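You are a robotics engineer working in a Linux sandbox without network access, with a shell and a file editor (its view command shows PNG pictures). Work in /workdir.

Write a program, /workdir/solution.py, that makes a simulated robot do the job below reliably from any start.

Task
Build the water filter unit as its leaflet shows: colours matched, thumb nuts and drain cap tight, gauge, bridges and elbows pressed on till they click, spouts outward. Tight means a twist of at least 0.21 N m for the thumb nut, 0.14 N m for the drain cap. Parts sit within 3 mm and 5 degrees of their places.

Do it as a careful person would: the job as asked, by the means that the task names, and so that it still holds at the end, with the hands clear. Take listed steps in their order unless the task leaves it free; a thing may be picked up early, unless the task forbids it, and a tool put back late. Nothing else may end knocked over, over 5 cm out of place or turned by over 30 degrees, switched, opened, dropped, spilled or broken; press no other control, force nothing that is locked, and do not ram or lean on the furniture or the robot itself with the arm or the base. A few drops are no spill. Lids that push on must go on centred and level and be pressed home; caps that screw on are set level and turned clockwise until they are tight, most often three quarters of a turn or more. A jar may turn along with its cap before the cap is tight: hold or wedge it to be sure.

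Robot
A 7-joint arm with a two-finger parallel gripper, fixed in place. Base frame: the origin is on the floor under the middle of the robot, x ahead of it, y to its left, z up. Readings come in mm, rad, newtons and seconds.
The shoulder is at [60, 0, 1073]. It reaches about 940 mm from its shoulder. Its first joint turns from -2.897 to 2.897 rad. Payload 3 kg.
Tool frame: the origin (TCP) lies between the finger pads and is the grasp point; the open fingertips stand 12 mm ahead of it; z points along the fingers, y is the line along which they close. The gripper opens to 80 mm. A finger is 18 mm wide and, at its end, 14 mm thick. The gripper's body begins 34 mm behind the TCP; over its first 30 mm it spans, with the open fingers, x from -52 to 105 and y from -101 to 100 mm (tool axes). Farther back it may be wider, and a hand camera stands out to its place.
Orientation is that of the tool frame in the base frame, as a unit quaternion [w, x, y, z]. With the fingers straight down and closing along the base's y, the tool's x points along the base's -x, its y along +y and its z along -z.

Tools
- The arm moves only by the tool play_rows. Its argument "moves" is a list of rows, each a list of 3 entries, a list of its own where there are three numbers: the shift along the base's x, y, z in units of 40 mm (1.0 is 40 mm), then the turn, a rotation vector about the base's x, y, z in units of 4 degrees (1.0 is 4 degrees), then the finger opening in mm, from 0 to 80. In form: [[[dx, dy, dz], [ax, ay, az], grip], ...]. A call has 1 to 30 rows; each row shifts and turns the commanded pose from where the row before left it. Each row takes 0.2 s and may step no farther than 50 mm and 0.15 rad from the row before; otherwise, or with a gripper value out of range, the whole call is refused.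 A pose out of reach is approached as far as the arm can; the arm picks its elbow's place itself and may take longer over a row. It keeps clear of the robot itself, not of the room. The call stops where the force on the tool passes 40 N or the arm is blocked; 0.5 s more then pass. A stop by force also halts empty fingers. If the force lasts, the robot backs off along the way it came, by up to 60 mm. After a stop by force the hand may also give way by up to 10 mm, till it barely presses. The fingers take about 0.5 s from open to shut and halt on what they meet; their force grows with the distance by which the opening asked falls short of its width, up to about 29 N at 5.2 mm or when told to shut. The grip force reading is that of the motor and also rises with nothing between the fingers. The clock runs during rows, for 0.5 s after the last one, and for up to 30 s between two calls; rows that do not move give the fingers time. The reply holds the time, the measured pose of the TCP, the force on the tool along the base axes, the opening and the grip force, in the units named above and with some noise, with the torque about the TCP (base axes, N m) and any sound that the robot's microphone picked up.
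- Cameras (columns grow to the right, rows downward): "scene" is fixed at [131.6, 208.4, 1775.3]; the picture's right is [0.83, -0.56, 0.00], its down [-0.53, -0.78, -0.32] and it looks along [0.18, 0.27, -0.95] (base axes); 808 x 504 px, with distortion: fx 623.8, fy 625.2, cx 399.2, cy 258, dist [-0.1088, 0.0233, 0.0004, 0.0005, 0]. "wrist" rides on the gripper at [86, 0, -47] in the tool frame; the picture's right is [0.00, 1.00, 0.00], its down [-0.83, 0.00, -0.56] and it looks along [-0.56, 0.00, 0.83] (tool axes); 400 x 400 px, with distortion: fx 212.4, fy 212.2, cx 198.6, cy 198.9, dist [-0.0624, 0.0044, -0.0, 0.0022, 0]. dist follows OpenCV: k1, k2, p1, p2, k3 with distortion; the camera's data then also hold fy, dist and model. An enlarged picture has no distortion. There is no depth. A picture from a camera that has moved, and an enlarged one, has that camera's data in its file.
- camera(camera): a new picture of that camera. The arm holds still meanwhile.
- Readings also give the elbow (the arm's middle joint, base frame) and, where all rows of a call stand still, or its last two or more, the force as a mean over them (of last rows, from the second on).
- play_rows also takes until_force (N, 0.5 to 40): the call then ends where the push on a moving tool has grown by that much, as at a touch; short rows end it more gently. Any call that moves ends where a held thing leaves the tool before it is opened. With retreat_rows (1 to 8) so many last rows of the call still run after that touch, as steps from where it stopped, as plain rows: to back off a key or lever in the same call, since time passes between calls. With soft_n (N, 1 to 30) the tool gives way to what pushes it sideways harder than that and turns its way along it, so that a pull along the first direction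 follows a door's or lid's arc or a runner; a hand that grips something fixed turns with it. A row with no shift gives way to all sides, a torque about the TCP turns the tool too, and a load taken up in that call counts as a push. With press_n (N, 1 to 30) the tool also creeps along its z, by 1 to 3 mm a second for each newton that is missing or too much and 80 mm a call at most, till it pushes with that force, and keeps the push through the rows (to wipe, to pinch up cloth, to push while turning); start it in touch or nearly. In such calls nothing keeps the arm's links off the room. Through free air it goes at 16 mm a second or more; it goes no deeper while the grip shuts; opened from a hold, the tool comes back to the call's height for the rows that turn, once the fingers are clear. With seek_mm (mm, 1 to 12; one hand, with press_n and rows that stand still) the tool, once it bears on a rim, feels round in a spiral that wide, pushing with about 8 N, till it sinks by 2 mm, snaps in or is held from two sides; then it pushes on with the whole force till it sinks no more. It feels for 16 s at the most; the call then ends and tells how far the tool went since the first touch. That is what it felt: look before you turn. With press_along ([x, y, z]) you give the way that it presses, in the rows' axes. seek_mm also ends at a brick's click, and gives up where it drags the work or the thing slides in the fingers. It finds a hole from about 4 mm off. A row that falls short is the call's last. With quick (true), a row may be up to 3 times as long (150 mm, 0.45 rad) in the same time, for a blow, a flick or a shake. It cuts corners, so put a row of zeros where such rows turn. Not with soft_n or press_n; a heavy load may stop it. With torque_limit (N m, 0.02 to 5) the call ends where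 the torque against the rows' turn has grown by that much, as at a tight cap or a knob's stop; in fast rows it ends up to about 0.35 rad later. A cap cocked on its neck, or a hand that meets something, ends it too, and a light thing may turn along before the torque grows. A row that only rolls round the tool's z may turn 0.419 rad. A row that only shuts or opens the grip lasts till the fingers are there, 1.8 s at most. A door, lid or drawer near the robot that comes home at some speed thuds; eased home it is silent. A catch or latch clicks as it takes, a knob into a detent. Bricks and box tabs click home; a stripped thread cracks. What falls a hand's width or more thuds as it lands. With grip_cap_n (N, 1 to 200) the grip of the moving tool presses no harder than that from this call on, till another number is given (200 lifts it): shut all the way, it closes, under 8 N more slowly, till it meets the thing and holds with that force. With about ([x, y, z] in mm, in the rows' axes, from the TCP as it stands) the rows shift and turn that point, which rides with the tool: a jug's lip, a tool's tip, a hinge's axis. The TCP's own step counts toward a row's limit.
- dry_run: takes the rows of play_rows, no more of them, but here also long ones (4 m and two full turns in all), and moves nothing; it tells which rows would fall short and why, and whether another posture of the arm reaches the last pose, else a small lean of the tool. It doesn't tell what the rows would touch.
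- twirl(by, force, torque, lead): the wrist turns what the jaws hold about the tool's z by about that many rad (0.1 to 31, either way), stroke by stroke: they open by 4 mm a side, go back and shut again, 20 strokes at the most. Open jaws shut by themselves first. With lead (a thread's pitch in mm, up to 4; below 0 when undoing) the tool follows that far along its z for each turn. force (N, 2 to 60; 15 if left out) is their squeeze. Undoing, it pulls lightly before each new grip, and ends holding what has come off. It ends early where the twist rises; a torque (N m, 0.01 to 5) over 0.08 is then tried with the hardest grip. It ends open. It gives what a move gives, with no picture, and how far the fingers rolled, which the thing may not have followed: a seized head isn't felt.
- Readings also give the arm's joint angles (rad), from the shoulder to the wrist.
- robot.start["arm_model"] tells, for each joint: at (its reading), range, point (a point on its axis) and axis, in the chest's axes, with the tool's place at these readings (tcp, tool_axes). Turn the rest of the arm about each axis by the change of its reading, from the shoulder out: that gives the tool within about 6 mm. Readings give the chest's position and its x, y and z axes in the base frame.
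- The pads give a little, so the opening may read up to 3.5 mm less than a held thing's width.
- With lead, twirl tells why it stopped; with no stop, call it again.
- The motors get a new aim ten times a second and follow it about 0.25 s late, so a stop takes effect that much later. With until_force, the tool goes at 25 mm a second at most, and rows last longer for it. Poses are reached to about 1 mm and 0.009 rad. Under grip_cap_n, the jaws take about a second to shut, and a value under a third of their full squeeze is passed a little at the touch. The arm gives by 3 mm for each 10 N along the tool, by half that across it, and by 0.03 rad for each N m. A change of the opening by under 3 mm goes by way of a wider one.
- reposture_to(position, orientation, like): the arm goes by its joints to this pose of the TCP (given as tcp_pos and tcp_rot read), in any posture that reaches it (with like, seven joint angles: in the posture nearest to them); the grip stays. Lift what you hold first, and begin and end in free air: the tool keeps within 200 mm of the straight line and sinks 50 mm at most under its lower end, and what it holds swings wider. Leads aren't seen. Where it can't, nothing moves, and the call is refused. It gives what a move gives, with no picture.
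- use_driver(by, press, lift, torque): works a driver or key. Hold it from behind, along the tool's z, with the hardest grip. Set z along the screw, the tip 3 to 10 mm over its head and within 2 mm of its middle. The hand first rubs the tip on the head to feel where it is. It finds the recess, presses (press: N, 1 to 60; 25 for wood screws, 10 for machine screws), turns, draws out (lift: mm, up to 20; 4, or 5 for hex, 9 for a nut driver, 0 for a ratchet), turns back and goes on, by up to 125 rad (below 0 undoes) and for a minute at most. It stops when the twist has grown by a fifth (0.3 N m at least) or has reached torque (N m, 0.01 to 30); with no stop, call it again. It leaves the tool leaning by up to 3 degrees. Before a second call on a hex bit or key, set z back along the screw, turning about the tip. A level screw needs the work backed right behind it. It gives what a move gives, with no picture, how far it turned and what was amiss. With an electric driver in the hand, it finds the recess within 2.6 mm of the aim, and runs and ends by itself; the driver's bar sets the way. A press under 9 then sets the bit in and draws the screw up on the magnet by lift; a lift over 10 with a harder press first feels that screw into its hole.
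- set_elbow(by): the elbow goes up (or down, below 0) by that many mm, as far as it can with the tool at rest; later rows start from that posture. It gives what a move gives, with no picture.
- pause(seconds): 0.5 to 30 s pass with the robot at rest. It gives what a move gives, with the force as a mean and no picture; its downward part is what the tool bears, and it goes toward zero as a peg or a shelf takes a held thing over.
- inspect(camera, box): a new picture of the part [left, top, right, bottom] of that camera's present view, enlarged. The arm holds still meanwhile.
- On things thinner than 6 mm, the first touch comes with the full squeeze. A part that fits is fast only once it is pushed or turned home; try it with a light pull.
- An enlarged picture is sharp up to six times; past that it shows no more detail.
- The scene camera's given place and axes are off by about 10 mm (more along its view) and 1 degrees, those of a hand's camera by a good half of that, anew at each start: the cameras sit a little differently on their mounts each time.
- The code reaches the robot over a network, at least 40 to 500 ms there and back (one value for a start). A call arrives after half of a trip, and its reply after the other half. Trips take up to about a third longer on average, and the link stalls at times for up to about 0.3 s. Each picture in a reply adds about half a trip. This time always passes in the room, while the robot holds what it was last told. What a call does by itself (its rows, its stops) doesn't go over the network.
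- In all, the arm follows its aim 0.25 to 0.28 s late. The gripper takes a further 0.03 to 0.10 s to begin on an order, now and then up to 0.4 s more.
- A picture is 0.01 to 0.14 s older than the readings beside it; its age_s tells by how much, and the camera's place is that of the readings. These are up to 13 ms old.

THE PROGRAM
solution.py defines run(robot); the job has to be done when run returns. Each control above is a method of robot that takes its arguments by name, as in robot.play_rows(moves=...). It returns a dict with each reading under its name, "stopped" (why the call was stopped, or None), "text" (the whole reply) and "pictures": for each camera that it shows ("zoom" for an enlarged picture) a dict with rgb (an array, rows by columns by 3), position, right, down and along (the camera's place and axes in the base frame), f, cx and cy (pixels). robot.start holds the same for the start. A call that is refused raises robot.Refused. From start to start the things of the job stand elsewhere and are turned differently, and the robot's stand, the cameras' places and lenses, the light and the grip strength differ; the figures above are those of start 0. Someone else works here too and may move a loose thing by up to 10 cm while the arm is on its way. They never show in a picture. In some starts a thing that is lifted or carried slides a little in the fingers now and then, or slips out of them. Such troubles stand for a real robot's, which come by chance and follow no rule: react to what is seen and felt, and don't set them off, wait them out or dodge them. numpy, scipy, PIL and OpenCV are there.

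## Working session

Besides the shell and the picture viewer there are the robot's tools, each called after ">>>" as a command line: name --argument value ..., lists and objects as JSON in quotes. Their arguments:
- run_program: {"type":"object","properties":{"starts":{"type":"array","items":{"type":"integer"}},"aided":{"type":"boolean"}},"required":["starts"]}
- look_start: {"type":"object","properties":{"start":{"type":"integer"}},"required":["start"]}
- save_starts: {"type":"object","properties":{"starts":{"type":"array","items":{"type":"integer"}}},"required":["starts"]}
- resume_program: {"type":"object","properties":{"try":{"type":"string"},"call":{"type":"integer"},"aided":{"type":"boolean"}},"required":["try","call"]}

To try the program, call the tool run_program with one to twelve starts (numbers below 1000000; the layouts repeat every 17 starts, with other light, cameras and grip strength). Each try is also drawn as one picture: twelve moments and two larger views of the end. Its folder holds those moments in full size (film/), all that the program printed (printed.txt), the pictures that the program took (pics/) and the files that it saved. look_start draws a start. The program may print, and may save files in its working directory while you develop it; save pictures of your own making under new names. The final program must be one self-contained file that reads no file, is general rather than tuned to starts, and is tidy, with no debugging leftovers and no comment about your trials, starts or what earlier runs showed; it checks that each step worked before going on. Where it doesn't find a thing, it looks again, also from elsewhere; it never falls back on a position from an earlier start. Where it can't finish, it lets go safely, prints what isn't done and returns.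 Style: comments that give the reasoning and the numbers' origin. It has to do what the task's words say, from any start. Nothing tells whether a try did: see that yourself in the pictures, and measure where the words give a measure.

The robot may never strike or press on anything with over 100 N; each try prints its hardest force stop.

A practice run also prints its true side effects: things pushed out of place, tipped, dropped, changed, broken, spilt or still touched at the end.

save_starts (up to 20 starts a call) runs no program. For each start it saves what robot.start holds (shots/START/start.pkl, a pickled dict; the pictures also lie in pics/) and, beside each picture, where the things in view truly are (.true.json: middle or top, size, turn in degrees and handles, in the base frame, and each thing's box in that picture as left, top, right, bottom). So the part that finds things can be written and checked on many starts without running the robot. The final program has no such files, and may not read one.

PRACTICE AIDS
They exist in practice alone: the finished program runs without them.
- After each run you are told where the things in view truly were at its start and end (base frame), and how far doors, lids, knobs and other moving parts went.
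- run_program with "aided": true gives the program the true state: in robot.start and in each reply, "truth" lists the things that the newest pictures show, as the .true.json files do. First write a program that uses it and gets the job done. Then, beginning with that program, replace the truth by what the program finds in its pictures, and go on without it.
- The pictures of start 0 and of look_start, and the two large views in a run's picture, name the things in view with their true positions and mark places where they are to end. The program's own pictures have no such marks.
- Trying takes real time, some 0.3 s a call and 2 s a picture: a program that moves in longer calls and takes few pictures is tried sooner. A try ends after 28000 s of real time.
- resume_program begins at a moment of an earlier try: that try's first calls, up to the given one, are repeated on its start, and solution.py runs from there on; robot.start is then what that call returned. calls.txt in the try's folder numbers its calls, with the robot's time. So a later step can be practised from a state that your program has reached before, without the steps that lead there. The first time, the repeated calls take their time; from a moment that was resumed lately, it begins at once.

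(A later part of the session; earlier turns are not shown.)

>>> run_program --starts '[37,60,61,62,63,64,65,66,67]'

```text
start 37: the program ran to its end; ended at 1976 s after 1223 calls; force stops 0; side effects: none; picture: runs/037_start37/film.png
truly, at the start (base frame, mm): filter base middle [534.0, 435.0, 841.0], turned -45.0 degrees; sediment cartridge middle [659.0, 522.0, 814.0], turned 2.0 degrees; carbon cartridge middle [221.0, 541.0, 814.0], turned -139.0 degrees; membrane cartridge middle [709.0, 450.0, 814.0], turned -90.0 degrees; mineral cartridge middle [454.0, 684.0, 814.0], turned -164.0 degrees; seal ring middle [371.0, 676.0, 744.0], turned 131.0 degrees; seal ring middle [379.0, 612.0, 744.0], turned -179.0 degrees; seal ring middle [340.0, 481.0, 744.0], turned -99.0 degrees; seal ring middle [325.0, 585.0, 744.0], turned -96.0 degrees; filter head middle [509.0, 301.0, 757.0], turned -43.0 degrees; pressure gauge middle [773.0, 373.0, 754.0], turned 47.0 degrees; drain cap middle [716.0, 284.0, 749.0], turned -137.0 degrees; thumb nut middle [794.0, 315.0, 748.0], turned 33.0 degrees; thumb nut middle [536.0, 151.0, 748.0], turned 77.0 degrees; bridge pipe middle [297.0, 386.0, 755.0], turned -176.0 degrees; bridge pipe middle [439.0, 259.0, 755.0], turned -113.0 degrees
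truly, at the end (base frame, mm): filter base middle [534.0, 435.0, 841.0], turned -45.0 degrees; sediment cartridge middle [493.0, 511.0, 840.0], turned -178.0 degrees; carbon cartridge middle [532.0, 472.0, 840.0], turned 1.0 degrees; membrane cartridge middle [571.0, 432.0, 840.0], turned 150.0 degrees; mineral cartridge middle [610.0, 392.0, 840.0], turned 176.0 degrees; filter head middle [551.0, 452.0, 921.0], turned -45.0 degrees; pressure gauge middle [470.0, 453.0, 780.0], turned 79.0 degrees; drain cap middle [551.0, 370.0, 775.0], turned -108.0 degrees; thumb nut middle [651.0, 350.0, 934.0], turned -70.0 degrees; thumb nut middle [451.0, 552.0, 934.0], turned -48.0 degrees; bridge pipe middle [512.0, 491.0, 942.0], turned -46.0 degrees; bridge pipe middle [590.0, 412.0, 942.0], turned -45.0 degrees; bridge pipe middle [551.0, 452.0, 942.0], turned -45.0 degrees; inlet elbow middle [478.0, 525.0, 942.0], turned -45.0 degrees; outlet elbow middle [624.0, 378.0, 942.0], turned -46.0 degrees; filter leaflet middle [777.0, 628.0, 873.0], turned -42.0 degrees
Setback: something was in the way
Setback: the seal ring isn't where it was
Setback: stopped on the way
Done: the filter unit is built.

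start 60: the program ran to its end; ended at 2153 s after 1369 calls; force stops 0; side effects: none; picture: runs/037_start60/film.png
truly, at the start (base frame, mm): filter base middle [605.0, 364.0, 841.0], turned -45.0 degrees; sediment cartridge middle [725.0, 434.0, 814.0], turned 170.0 degrees; carbon cartridge middle [390.0, 592.0, 814.0], turned -130.0 degrees; membrane cartridge middle [762.0, 181.0, 814.0], turned -62.0 degrees; mineral cartridge middle [485.0, 562.0, 814.0], turned 54.0 degrees; seal ring middle [378.0, 302.0, 744.0], turned 165.0 degrees; seal ring middle [404.0, 427.0, 744.0], turned 42.0 degrees; seal ring middle [498.0, 629.0, 744.0], turned 134.0 degrees; seal ring middle [290.0, 529.0, 744.0], turned 90.0 degrees; filter head middle [532.0, 282.0, 757.0], turned -49.0 degrees; pressure gauge middle [812.0, 261.0, 754.0], turned -37.0 degrees; drain cap middle [667.0, 143.0, 749.0], turned -44.0 degrees; thumb nut middle [861.0, 321.0, 748.0], turned 110.0 degrees; thumb nut middle [744.0, 360.0, 748.0], turned 45.0 degrees; bridge pipe middle [415.0, 512.0, 755.0], turned -164.0 degrees; bridge pipe middle [591.0, 88.0, 755.0], turned -111.0 degrees
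truly, at the end (base frame, mm): filter base middle [605.0, 364.0, 841.0], turned -45.0 degrees; sediment cartridge middle [564.0, 441.0, 840.0], turned -19.0 degrees; carbon cartridge middle [603.0, 401.0, 840.0], turned 111.0 degrees; membrane cartridge middle [642.0, 361.0, 840.0], turned -137.0 degrees; mineral cartridge middle [682.0, 322.0, 840.0], turned 90.0 degrees; filter head middle [622.0, 381.0, 921.0], turned -45.0 degrees; pressure gauge middle [541.0, 382.0, 780.0], turned 28.0 degrees; drain cap middle [623.0, 300.0, 775.0], turned -120.0 degrees; thumb nut middle [522.0, 482.0, 934.0], turned 3.0 degrees; thumb nut middle [722.0, 280.0, 934.0], turned 57.0 degrees; bridge pipe middle [583.0, 421.0, 942.0], turned 135.0 degrees; bridge pipe middle [662.0, 341.0, 942.0], turned -45.0 degrees; bridge pipe middle [622.0, 381.0, 942.0], turned 135.0 degrees; inlet elbow middle [549.0, 454.0, 942.0], turned -44.0 degrees; outlet elbow middle [695.0, 308.0, 942.0], turned -45.0 degrees; filter leaflet middle [798.0, 614.0, 873.0], turned -37.0 degrees
Setback: stopped on the way
Setback: the thumb nut has been moved
Done: the filter unit is built.

start 61: the program ran to its end; ended at 2071 s after 1319 calls; force stops 0; side effects: none; picture: runs/037_start61/film.png
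truly, at the start (base frame, mm): filter base middle [589.0, 228.0, 841.0], turned -46.0 degrees; sediment cartridge middle [712.0, 284.0, 814.0], turned -43.0 degrees; carbon cartridge middle [296.0, 285.0, 814.0], turned -177.0 degrees; membrane cartridge middle [922.0, 248.0, 814.0], turned -89.0 degrees; mineral cartridge middle [483.0, 403.0, 814.0], turned 137.0 degrees; seal ring middle [481.0, 49.0, 744.0], turned 25.0 degrees; seal ring middle [413.0, 372.0, 744.0], turned -104.0 degrees; seal ring middle [312.0, 389.0, 744.0], turned 149.0 degrees; seal ring middle [232.0, 315.0, 744.0], turned 132.0 degrees; filter head middle [483.0, 182.0, 757.0], turned -45.0 degrees; pressure gauge middle [693.0, 7.0, 754.0], turned -37.0 degrees; drain cap middle [854.0, 215.0, 749.0], turned 143.0 degrees; thumb nut middle [624.0, 30.0, 748.0], turned 76.0 degrees; thumb nut middle [745.0, 80.0, 748.0], turned -17.0 degrees; bridge pipe middle [412.0, 489.0, 755.0], turned 31.0 degrees; bridge pipe middle [404.0, 114.0, 755.0], turned -144.0 degrees
truly, at the end (base frame, mm): filter base middle [590.0, 229.0, 841.0], turned -46.0 degrees; sediment cartridge middle [549.0, 306.0, 840.0], turned -49.0 degrees; carbon cartridge middle [588.0, 266.0, 840.0], turned 162.0 degrees; membrane cartridge middle [626.0, 225.0, 840.0], turned -25.0 degrees; mineral cartridge middle [666.0, 185.0, 840.0], turned -84.0 degrees; filter head middle [607.0, 245.0, 921.0], turned -46.0 degrees; pressure gauge middle [526.0, 248.0, 780.0], turned -43.0 degrees; drain cap middle [606.0, 164.0, 775.0], turned 2.0 degrees; thumb nut middle [705.0, 143.0, 934.0], turned -108.0 degrees; thumb nut middle [509.0, 348.0, 934.0], turned 133.0 degrees; bridge pipe middle [568.0, 286.0,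 942.0], turned -46.0 degrees; bridge pipe middle [607.0, 245.0, 942.0], turned -46.0 degrees; bridge pipe middle [646.0, 205.0, 942.0], turned -46.0 degrees; inlet elbow middle [535.0, 320.0, 942.0], turned -46.0 degrees; outlet elbow middle [679.0, 171.0, 942.0], turned -47.0 degrees; filter leaflet middle [736.0, 497.0, 873.0], turned -48.0 degrees
Setback: stopped on the way
Done: the filter unit is built.

start 62: the program ran to its end; ended at 1687 s after 1103 calls; force stops 0; side effects: none; picture: runs/037_start62/film.png
truly, at the start (base frame, mm): filter base middle [318.0, 495.0, 841.0], turned -44.0 degrees; sediment cartridge middle [487.0, 483.0, 814.0], turned 150.0 degrees; carbon cartridge middle [239.0, 777.0, 814.0], turned -39.0 degrees; membrane cartridge middle [590.0, 419.0, 814.0], turned -53.0 degrees; mineral cartridge middle [70.0, 706.0, 814.0], turned -113.0 degrees; seal ring middle [62.0, 499.0, 744.0], turned 149.0 degrees; seal ring middle [159.0, 673.0, 744.0], turned -71.0 degrees; seal ring middle [138.0, 613.0, 744.0], turned 173.0 degrees; seal ring middle [270.0, 727.0, 744.0], turned -137.0 degrees; filter head middle [237.0, 414.0, 757.0], turned -43.0 degrees; pressure gauge middle [357.0, 240.0, 754.0], turned -22.0 degrees; drain cap middle [361.0, 679.0, 749.0], turned 74.0 degrees; thumb nut middle [529.0, 376.0, 748.0], turned -67.0 degrees; thumb nut middle [285.0, 274.0, 748.0], turned -88.0 degrees; bridge pipe middle [80.0, 573.0, 755.0], turned 13.0 degrees; bridge pipe middle [439.0, 549.0, 755.0], turned -76.0 degrees
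truly, at the end (base frame, mm): filter base middle [318.0, 495.0, 841.0], turned -44.0 degrees; sediment cartridge middle [274.0, 571.0, 840.0], turned 126.0 degrees; carbon cartridge middle [314.0, 532.0, 840.0], turned -168.0 degrees; membrane cartridge middle [355.0, 493.0, 840.0], turned -37.0 degrees; mineral cartridge middle [395.0, 455.0, 840.0], turned -52.0 degrees; filter head middle [334.0, 513.0, 921.0], turned -44.0 degrees; pressure gauge middle [253.0, 512.0, 780.0], turned 53.0 degrees; drain cap middle [337.0, 431.0, 775.0], turned -4.0 degrees; thumb nut middle [232.0, 611.0, 934.0], turned 19.0 degrees; thumb nut middle [437.0, 414.0, 934.0], turned 53.0 degrees; bridge pipe middle [294.0, 552.0, 942.0], turned 136.0 degrees; bridge pipe middle [334.0, 513.0, 942.0], turned 136.0 degrees; bridge pipe middle [374.0, 474.0, 942.0], turned -44.0 degrees; inlet elbow middle [260.0, 585.0, 942.0], turned -45.0 degrees; outlet elbow middle [408.0, 441.0, 942.0], turned -44.0 degrees; filter leaflet middle [531.0, 703.0, 873.0], turned -43.0 degrees
Setback: the bridge isn't where it was
Done: the filter unit is built.

start 63: the program ran to its end; ended at 2345 s after 1181 calls; force stops 0; side effects: none; picture: runs/037_start63/film.png
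truly, at the start (base frame, mm): filter base middle [633.0, 315.0, 841.0], turned -46.0 degrees; sediment cartridge middle [841.0, 266.0, 814.0], turned 73.0 degrees; carbon cartridge middle [320.0, 410.0, 814.0], turned -178.0 degrees; membrane cartridge middle [813.0, 147.0, 814.0], turned -26.0 degrees; mineral cartridge middle [574.0, 535.0, 814.0], turned -26.0 degrees; seal ring middle [456.0, 245.0, 744.0], turned -65.0 degrees; seal ring middle [632.0, 465.0, 744.0], turned -138.0 degrees; seal ring middle [469.0, 452.0, 744.0], turned -123.0 degrees; seal ring middle [362.0, 319.0, 744.0], turned -44.0 degrees; filter head middle [543.0, 251.0, 757.0], turned -42.0 degrees; pressure gauge middle [741.0, 46.0, 754.0], turned -158.0 degrees; drain cap middle [797.0, 337.0, 749.0], turned 115.0 degrees; thumb nut middle [683.0, 445.0, 748.0], turned -98.0 degrees; thumb nut middle [702.0, 5.0, 748.0], turned -141.0 degrees; bridge pipe middle [501.0, 601.0, 755.0], turned -134.0 degrees; bridge pipe middle [558.0, 131.0, 755.0], turned 46.0 degrees
truly, at the end (base frame, mm): filter base middle [634.0, 315.0, 841.0], turned -47.0 degrees; sediment cartridge middle [595.0, 393.0, 840.0], turned 171.0 degrees; carbon cartridge middle [634.0, 352.0, 840.0], turned 155.0 degrees; membrane cartridge middle [672.0, 311.0, 840.0], turned -118.0 degrees; mineral cartridge middle [710.0, 270.0, 840.0], turned 51.0 degrees; filter head middle [652.0, 331.0, 921.0], turned -47.0 degrees; pressure gauge middle [571.0, 335.0, 780.0], turned 145.0 degrees; drain cap middle [650.0, 250.0, 775.0], turned -41.0 degrees; thumb nut middle [749.0, 228.0, 934.0], turned -35.0 degrees; thumb nut middle [555.0, 435.0, 934.0], turned 115.0 degrees; bridge pipe middle [614.0,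 372.0, 942.0], turned 133.0 degrees; bridge pipe middle [690.0, 290.0, 942.0], turned 133.0 degrees; bridge pipe middle [652.0, 331.0, 942.0], turned 133.0 degrees; inlet elbow middle [581.0, 406.0, 942.0], turned -46.0 degrees; outlet elbow middle [722.0, 256.0, 942.0], turned -46.0 degrees; filter leaflet middle [856.0, 529.0, 873.0], turned -49.0 degrees
Done: the filter unit is built.

start 64: the program ran to its end; ended at 1825 s after 1047 calls; force stops 0; side effects: none; picture: runs/037_start64/film.png
truly, at the start (base frame, mm): filter base middle [392.0, 506.0, 841.0], turned -45.0 degrees; sediment cartridge middle [558.0, 493.0, 814.0], turned -81.0 degrees; carbon cartridge middle [75.0, 666.0, 814.0], turned -88.0 degrees; membrane cartridge middle [444.0, 154.0, 814.0], turned 61.0 degrees; mineral cartridge middle [243.0, 715.0, 814.0], turned -128.0 degrees; seal ring middle [169.0, 617.0, 744.0], turned 41.0 degrees; seal ring middle [48.0, 549.0, 744.0], turned -6.0 degrees; seal ring middle [444.0, 603.0, 744.0], turned -26.0 degrees; seal ring middle [105.0, 576.0, 744.0], turned -19.0 degrees; filter head middle [314.0, 426.0, 757.0], turned -44.0 degrees; pressure gauge middle [509.0, 322.0, 754.0], turned -38.0 degrees; drain cap middle [620.0, 409.0, 749.0], turned 172.0 degrees; thumb nut middle [447.0, 286.0, 748.0], turned -141.0 degrees; thumb nut middle [578.0, 352.0, 748.0], turned 157.0 degrees; bridge pipe middle [196.0, 455.0, 755.0], turned -79.0 degrees; bridge pipe middle [303.0, 342.0, 755.0], turned 156.0 degrees
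truly, at the end (base frame, mm): filter base middle [393.0, 506.0, 841.0], turned -45.0 degrees; sediment cartridge middle [352.0, 583.0, 840.0], turned -92.0 degrees; carbon cartridge middle [391.0, 543.0, 840.0], turned -143.0 degrees; membrane cartridge middle [430.0, 503.0, 840.0], turned 161.0 degrees; mineral cartridge middle [469.0, 463.0, 840.0], turned -18.0 degrees; filter head middle [411.0, 523.0, 921.0], turned -45.0 degrees; pressure gauge middle [329.0, 524.0, 780.0], turned 117.0 degrees; drain cap middle [410.0, 442.0, 775.0], turned -172.0 degrees; thumb nut middle [310.0, 624.0, 934.0], turned 89.0 degrees; thumb nut middle [510.0, 422.0, 934.0], turned 19.0 degrees; bridge pipe middle [450.0, 483.0, 942.0], turned -45.0 degrees; bridge pipe middle [411.0, 523.0, 942.0], turned -46.0 degrees; bridge pipe middle [372.0, 563.0, 942.0], turned -45.0 degrees; inlet elbow middle [338.0, 597.0, 942.0], turned -45.0 degrees; outlet elbow middle [484.0, 450.0, 942.0], turned -45.0 degrees; filter leaflet middle [599.0, 701.0, 873.0], turned -51.0 degrees
Done: the filter unit is built.

start 65: the program ran to its end; ended at 1745 s after 1059 calls; force stops 0; side effects: none; picture: runs/037_start65/film.png
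truly, at the start (base frame, mm): filter base middle [560.0, 254.0, 841.0], turned -46.0 degrees; sediment cartridge middle [864.0, 212.0, 814.0], turned 141.0 degrees; carbon cartridge middle [596.0, 408.0, 814.0], turned 154.0 degrees; membrane cartridge middle [809.0, 139.0, 814.0], turned -136.0 degrees; mineral cartridge middle [531.0, 478.0, 814.0], turned 164.0 degrees; seal ring middle [277.0, 292.0, 744.0], turned 116.0 degrees; seal ring middle [325.0, 428.0, 744.0], turned 0.0 degrees; seal ring middle [351.0, 203.0, 744.0], turned -74.0 degrees; seal ring middle [289.0, 382.0, 744.0], turned 46.0 degrees; filter head middle [486.0, 174.0, 757.0], turned -47.0 degrees; pressure gauge middle [555.0, -7.0, 754.0], turned -170.0 degrees; drain cap middle [648.0, 333.0, 749.0], turned 25.0 degrees; thumb nut middle [638.0, -12.0, 748.0], turned -54.0 degrees; thumb nut middle [733.0, 232.0, 748.0], turned 120.0 degrees; bridge pipe middle [402.0, 164.0, 755.0], turned 137.0 degrees; bridge pipe middle [335.0, 320.0, 755.0], turned -90.0 degrees
truly, at the end (base frame, mm): filter base middle [560.0, 254.0, 841.0], turned -46.0 degrees; sediment cartridge middle [519.0, 331.0, 840.0], turned -70.0 degrees; carbon cartridge middle [558.0, 291.0, 840.0], turned 3.0 degrees; membrane cartridge middle [597.0, 251.0, 840.0], turned 133.0 degrees; mineral cartridge middle [637.0, 211.0, 840.0], turned -97.0 degrees; filter head middle [577.0, 271.0, 921.0], turned -46.0 degrees; pressure gauge middle [496.0, 272.0, 780.0], turned -57.0 degrees; drain cap middle [577.0, 189.0, 775.0], turned 33.0 degrees; thumb nut middle [478.0, 372.0, 934.0], turned 159.0 degrees; thumb nut middle [677.0, 169.0, 934.0], turned 85.0 degrees; bridge pipe middle [616.0, 231.0, 942.0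], turned -46.0 degrees; bridge pipe middle [538.0, 311.0, 942.0], turned -46.0 degrees; bridge pipe middle [577.0, 271.0, 942.0], turned 134.0 degrees; inlet elbow middle [505.0, 345.0, 942.0], turned -46.0 degrees; outlet elbow middle [649.0, 197.0, 942.0], turned -46.0 degrees; filter leaflet middle [755.0, 473.0, 873.0], turned -45.0 degrees
Done: the filter unit is built.

start 66: the program ran to its end; ended at 2242 s after 1176 calls; force stops 0; side effects: none; picture: runs/037_start66/film.png
truly, at the start (base frame, mm): filter base middle [196.0, 635.0, 841.0], turned 3.0 degrees; sediment cartridge middle [116.0, 755.0, 814.0], turned 50.0 degrees; carbon cartridge middle [149.0, 447.0, 814.0], turned -115.0 degrees; membrane cartridge middle [351.0, 767.0, 814.0], turned -25.0 degrees; mineral cartridge middle [40.0, 746.0, 814.0], turned 165.0 degrees; seal ring middle [-72.0, 629.0, 744.0], turned 19.0 degrees; seal ring middle [263.0, 442.0, 744.0], turned -41.0 degrees; seal ring middle [83.0, 426.0, 744.0], turned -118.0 degrees; seal ring middle [17.0, 485.0, 744.0], turned -104.0 degrees; filter head middle [220.0, 520.0, 757.0], turned 0.0 degrees; pressure gauge middle [444.0, 508.0, 754.0], turned 153.0 degrees; drain cap middle [342.0, 454.0, 749.0], turned -60.0 degrees; thumb nut middle [411.0, 628.0, 748.0], turned -54.0 degrees; thumb nut middle [442.0, 690.0, 748.0], turned 53.0 degrees; bridge pipe middle [-105.0, 512.0, 755.0], turned 88.0 degrees; bridge pipe middle [-43.0, 516.0, 755.0], turned 104.0 degrees
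truly, at the end (base frame, mm): filter base middle [197.0, 636.0, 841.0], turned 2.0 degrees; sediment cartridge middle [111.0, 657.0, 840.0], turned 62.0 degrees; carbon cartridge middle [168.0, 659.0, 840.0], turned -2.0 degrees; membrane cartridge middle [224.0, 661.0, 840.0], turned -122.0 degrees; mineral cartridge middle [280.0, 663.0, 840.0], turned 152.0 degrees; filter head middle [195.0, 660.0, 921.0], turned 2.0 degrees; pressure gauge middle [140.0, 601.0, 780.0], turned -115.0 degrees; drain cap middle [256.0, 605.0, 775.0], turned -102.0 degrees; thumb nut middle [338.0, 665.0, 934.0], turned 48.0 degrees; thumb nut middle [54.0, 654.0, 934.0], turned -119.0 degrees; bridge pipe middle [195.0, 660.0, 942.0], turned -178.0 degrees; bridge pipe middle [139.0, 658.0, 942.0], turned -178.0 degrees; bridge pipe middle [251.0, 662.0, 942.0], turned 2.0 degrees; inlet elbow middle [92.0, 656.0, 942.0], turned 2.0 degrees; outlet elbow middle [298.0, 664.0, 942.0], turned 3.0 degrees; filter leaflet middle [262.0, 930.0, 873.0], turned 5.0 degrees
Setback: the head isn't where it was
Done: the filter unit is built.

start 67: the program ran to its end; ended at 1925 s after 1086 calls; force stops 0; side effects: none; picture: runs/037_start67/film.png
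truly, at the start (base frame, mm): filter base middle [640.0, 329.0, 841.0], turned -45.0 degrees; sediment cartridge middle [771.0, 349.0, 814.0], turned 48.0 degrees; carbon cartridge middle [559.0, 543.0, 814.0], turned -96.0 degrees; membrane cartridge middle [849.0, 232.0, 814.0], turned 65.0 degrees; mineral cartridge middle [330.0, 351.0, 814.0], turned 30.0 degrees; seal ring middle [585.0, 648.0, 744.0], turned 72.0 degrees; seal ring middle [672.0, 443.0, 744.0], turned 59.0 degrees; seal ring middle [367.0, 404.0, 744.0], turned -30.0 degrees; seal ring middle [473.0, 518.0, 744.0], turned 169.0 degrees; filter head middle [559.0, 247.0, 757.0], turned -45.0 degrees; pressure gauge middle [769.0, 151.0, 754.0], turned 167.0 degrees; drain cap middle [536.0, 172.0, 749.0], turned -32.0 degrees; thumb nut middle [659.0, 33.0, 748.0], turned -164.0 degrees; thumb nut middle [702.0, -10.0, 748.0], turned -58.0 degrees; bridge pipe middle [407.0, 284.0, 755.0], turned 33.0 degrees; bridge pipe middle [714.0, 104.0, 755.0], turned -129.0 degrees
truly, at the end (base frame, mm): filter base middle [640.0, 329.0, 841.0], turned -45.0 degrees; sediment cartridge middle [599.0, 405.0, 840.0], turned 3.0 degrees; carbon cartridge middle [638.0, 365.0, 840.0], turned -146.0 degrees; membrane cartridge middle [677.0, 326.0, 840.0], turned -130.0 degrees; mineral cartridge middle [716.0, 286.0, 840.0], turned 125.0 degrees; filter head middle [657.0, 345.0, 921.0], turned -45.0 degrees; pressure gauge middle [576.0, 346.0, 780.0], turned 157.0 degrees; drain cap middle [658.0, 264.0, 775.0], turned -16.0 degrees; thumb nut middle [557.0, 446.0, 934.0], turned 48.0 degrees; thumb nut middle [757.0, 245.0, 934.0], turned 176.0 degrees; bridge pipe middle [657.0, 345.0,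 942.0], turned 135.0 degrees; bridge pipe middle [618.0, 385.0, 942.0], turned -45.0 degrees; bridge pipe middle [697.0, 306.0, 942.0], turned 135.0 degrees; inlet elbow middle [584.0, 419.0, 942.0], turned -46.0 degrees; outlet elbow middle [730.0, 272.0, 942.0], turned -46.0 degrees; filter leaflet middle [831.0, 502.0, 873.0], turned -47.0 degrees
Done: the filter unit is built.
```

```bash
cd /workdir; wc -l solution.py; md5sum solution.py; ls runs | tail -12
```

```text
2749 solution.py
8e012566e87a6d98d1a6c3634d3b2dbb  solution.py
036_start57
036_start58
036_start59
037_start37
037_start60
037_start61
037_start62
037_start63
037_start64
037_start65
037_start66
037_start67
```

View /workdir/runs/037_start60/film.png

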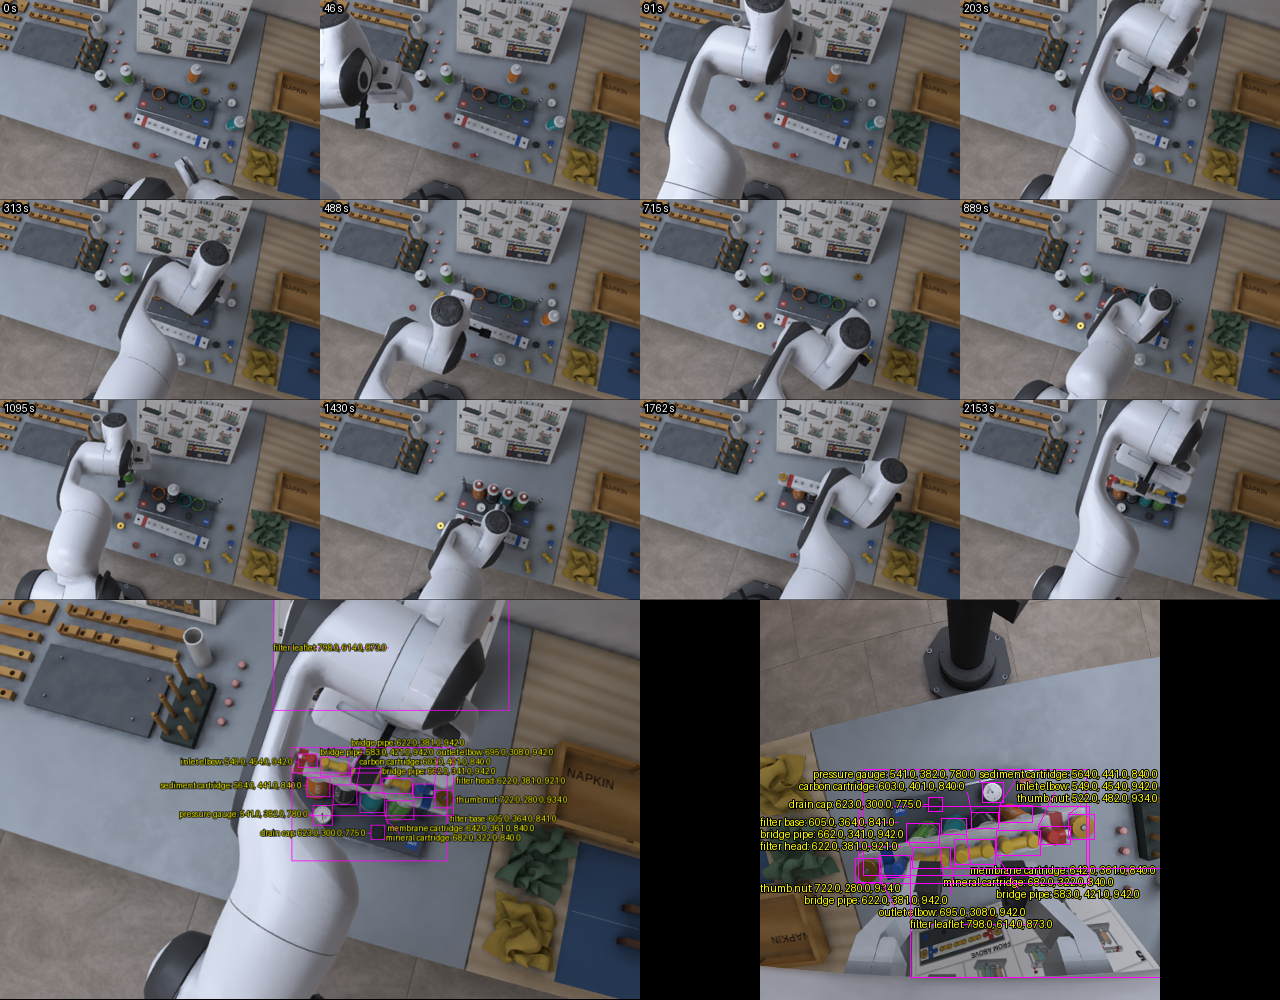

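```bash
cd /workdir; ls runs/037_start60; for s in 37 60 61; do echo == $s; cat runs/037_start$s/printed.txt; done; cat dev/pp.py
```

```text
calls.txt
film
film.png
pics
printed.txt
solution.py
== 37
Setback: something was in the way
Setback: the seal ring isn't where it was
Setback: stopped on the way
Done: the filter unit is built.
== 60
Setback: stopped on the way
Setback: the thumb nut has been moved
Done: the filter unit is built.
== 61
Setback: stopped on the way
Done: the filter unit is built.
# pp.py run a b [step]: tiles the saved pictures of a try
exec(open('/workdir/dev/lib.py').read())
run,a,b=sys.argv[1],int(sys.argv[2]),int(sys.argv[3]); ims=[]
for f in sorted(glob.glob(f'/workdir/runs/{run}/pics/*.png'),key=lambda f:int(f.split('/')[-1].split('_')[0])):
    n=int(f.split('/')[-1].split('_')[0])
    if a<=n<=b and (len(sys.argv)<5 or sys.argv[4] in f):
        im=cv2.resize(cv2.imread(f),(150,150),interpolation=cv2.INTER_AREA); cv2.putText(im,str(n),(2,12),0,.45,(0,255,255),1); ims.append(im)
print(len(ims)); tile(ims,12)
```

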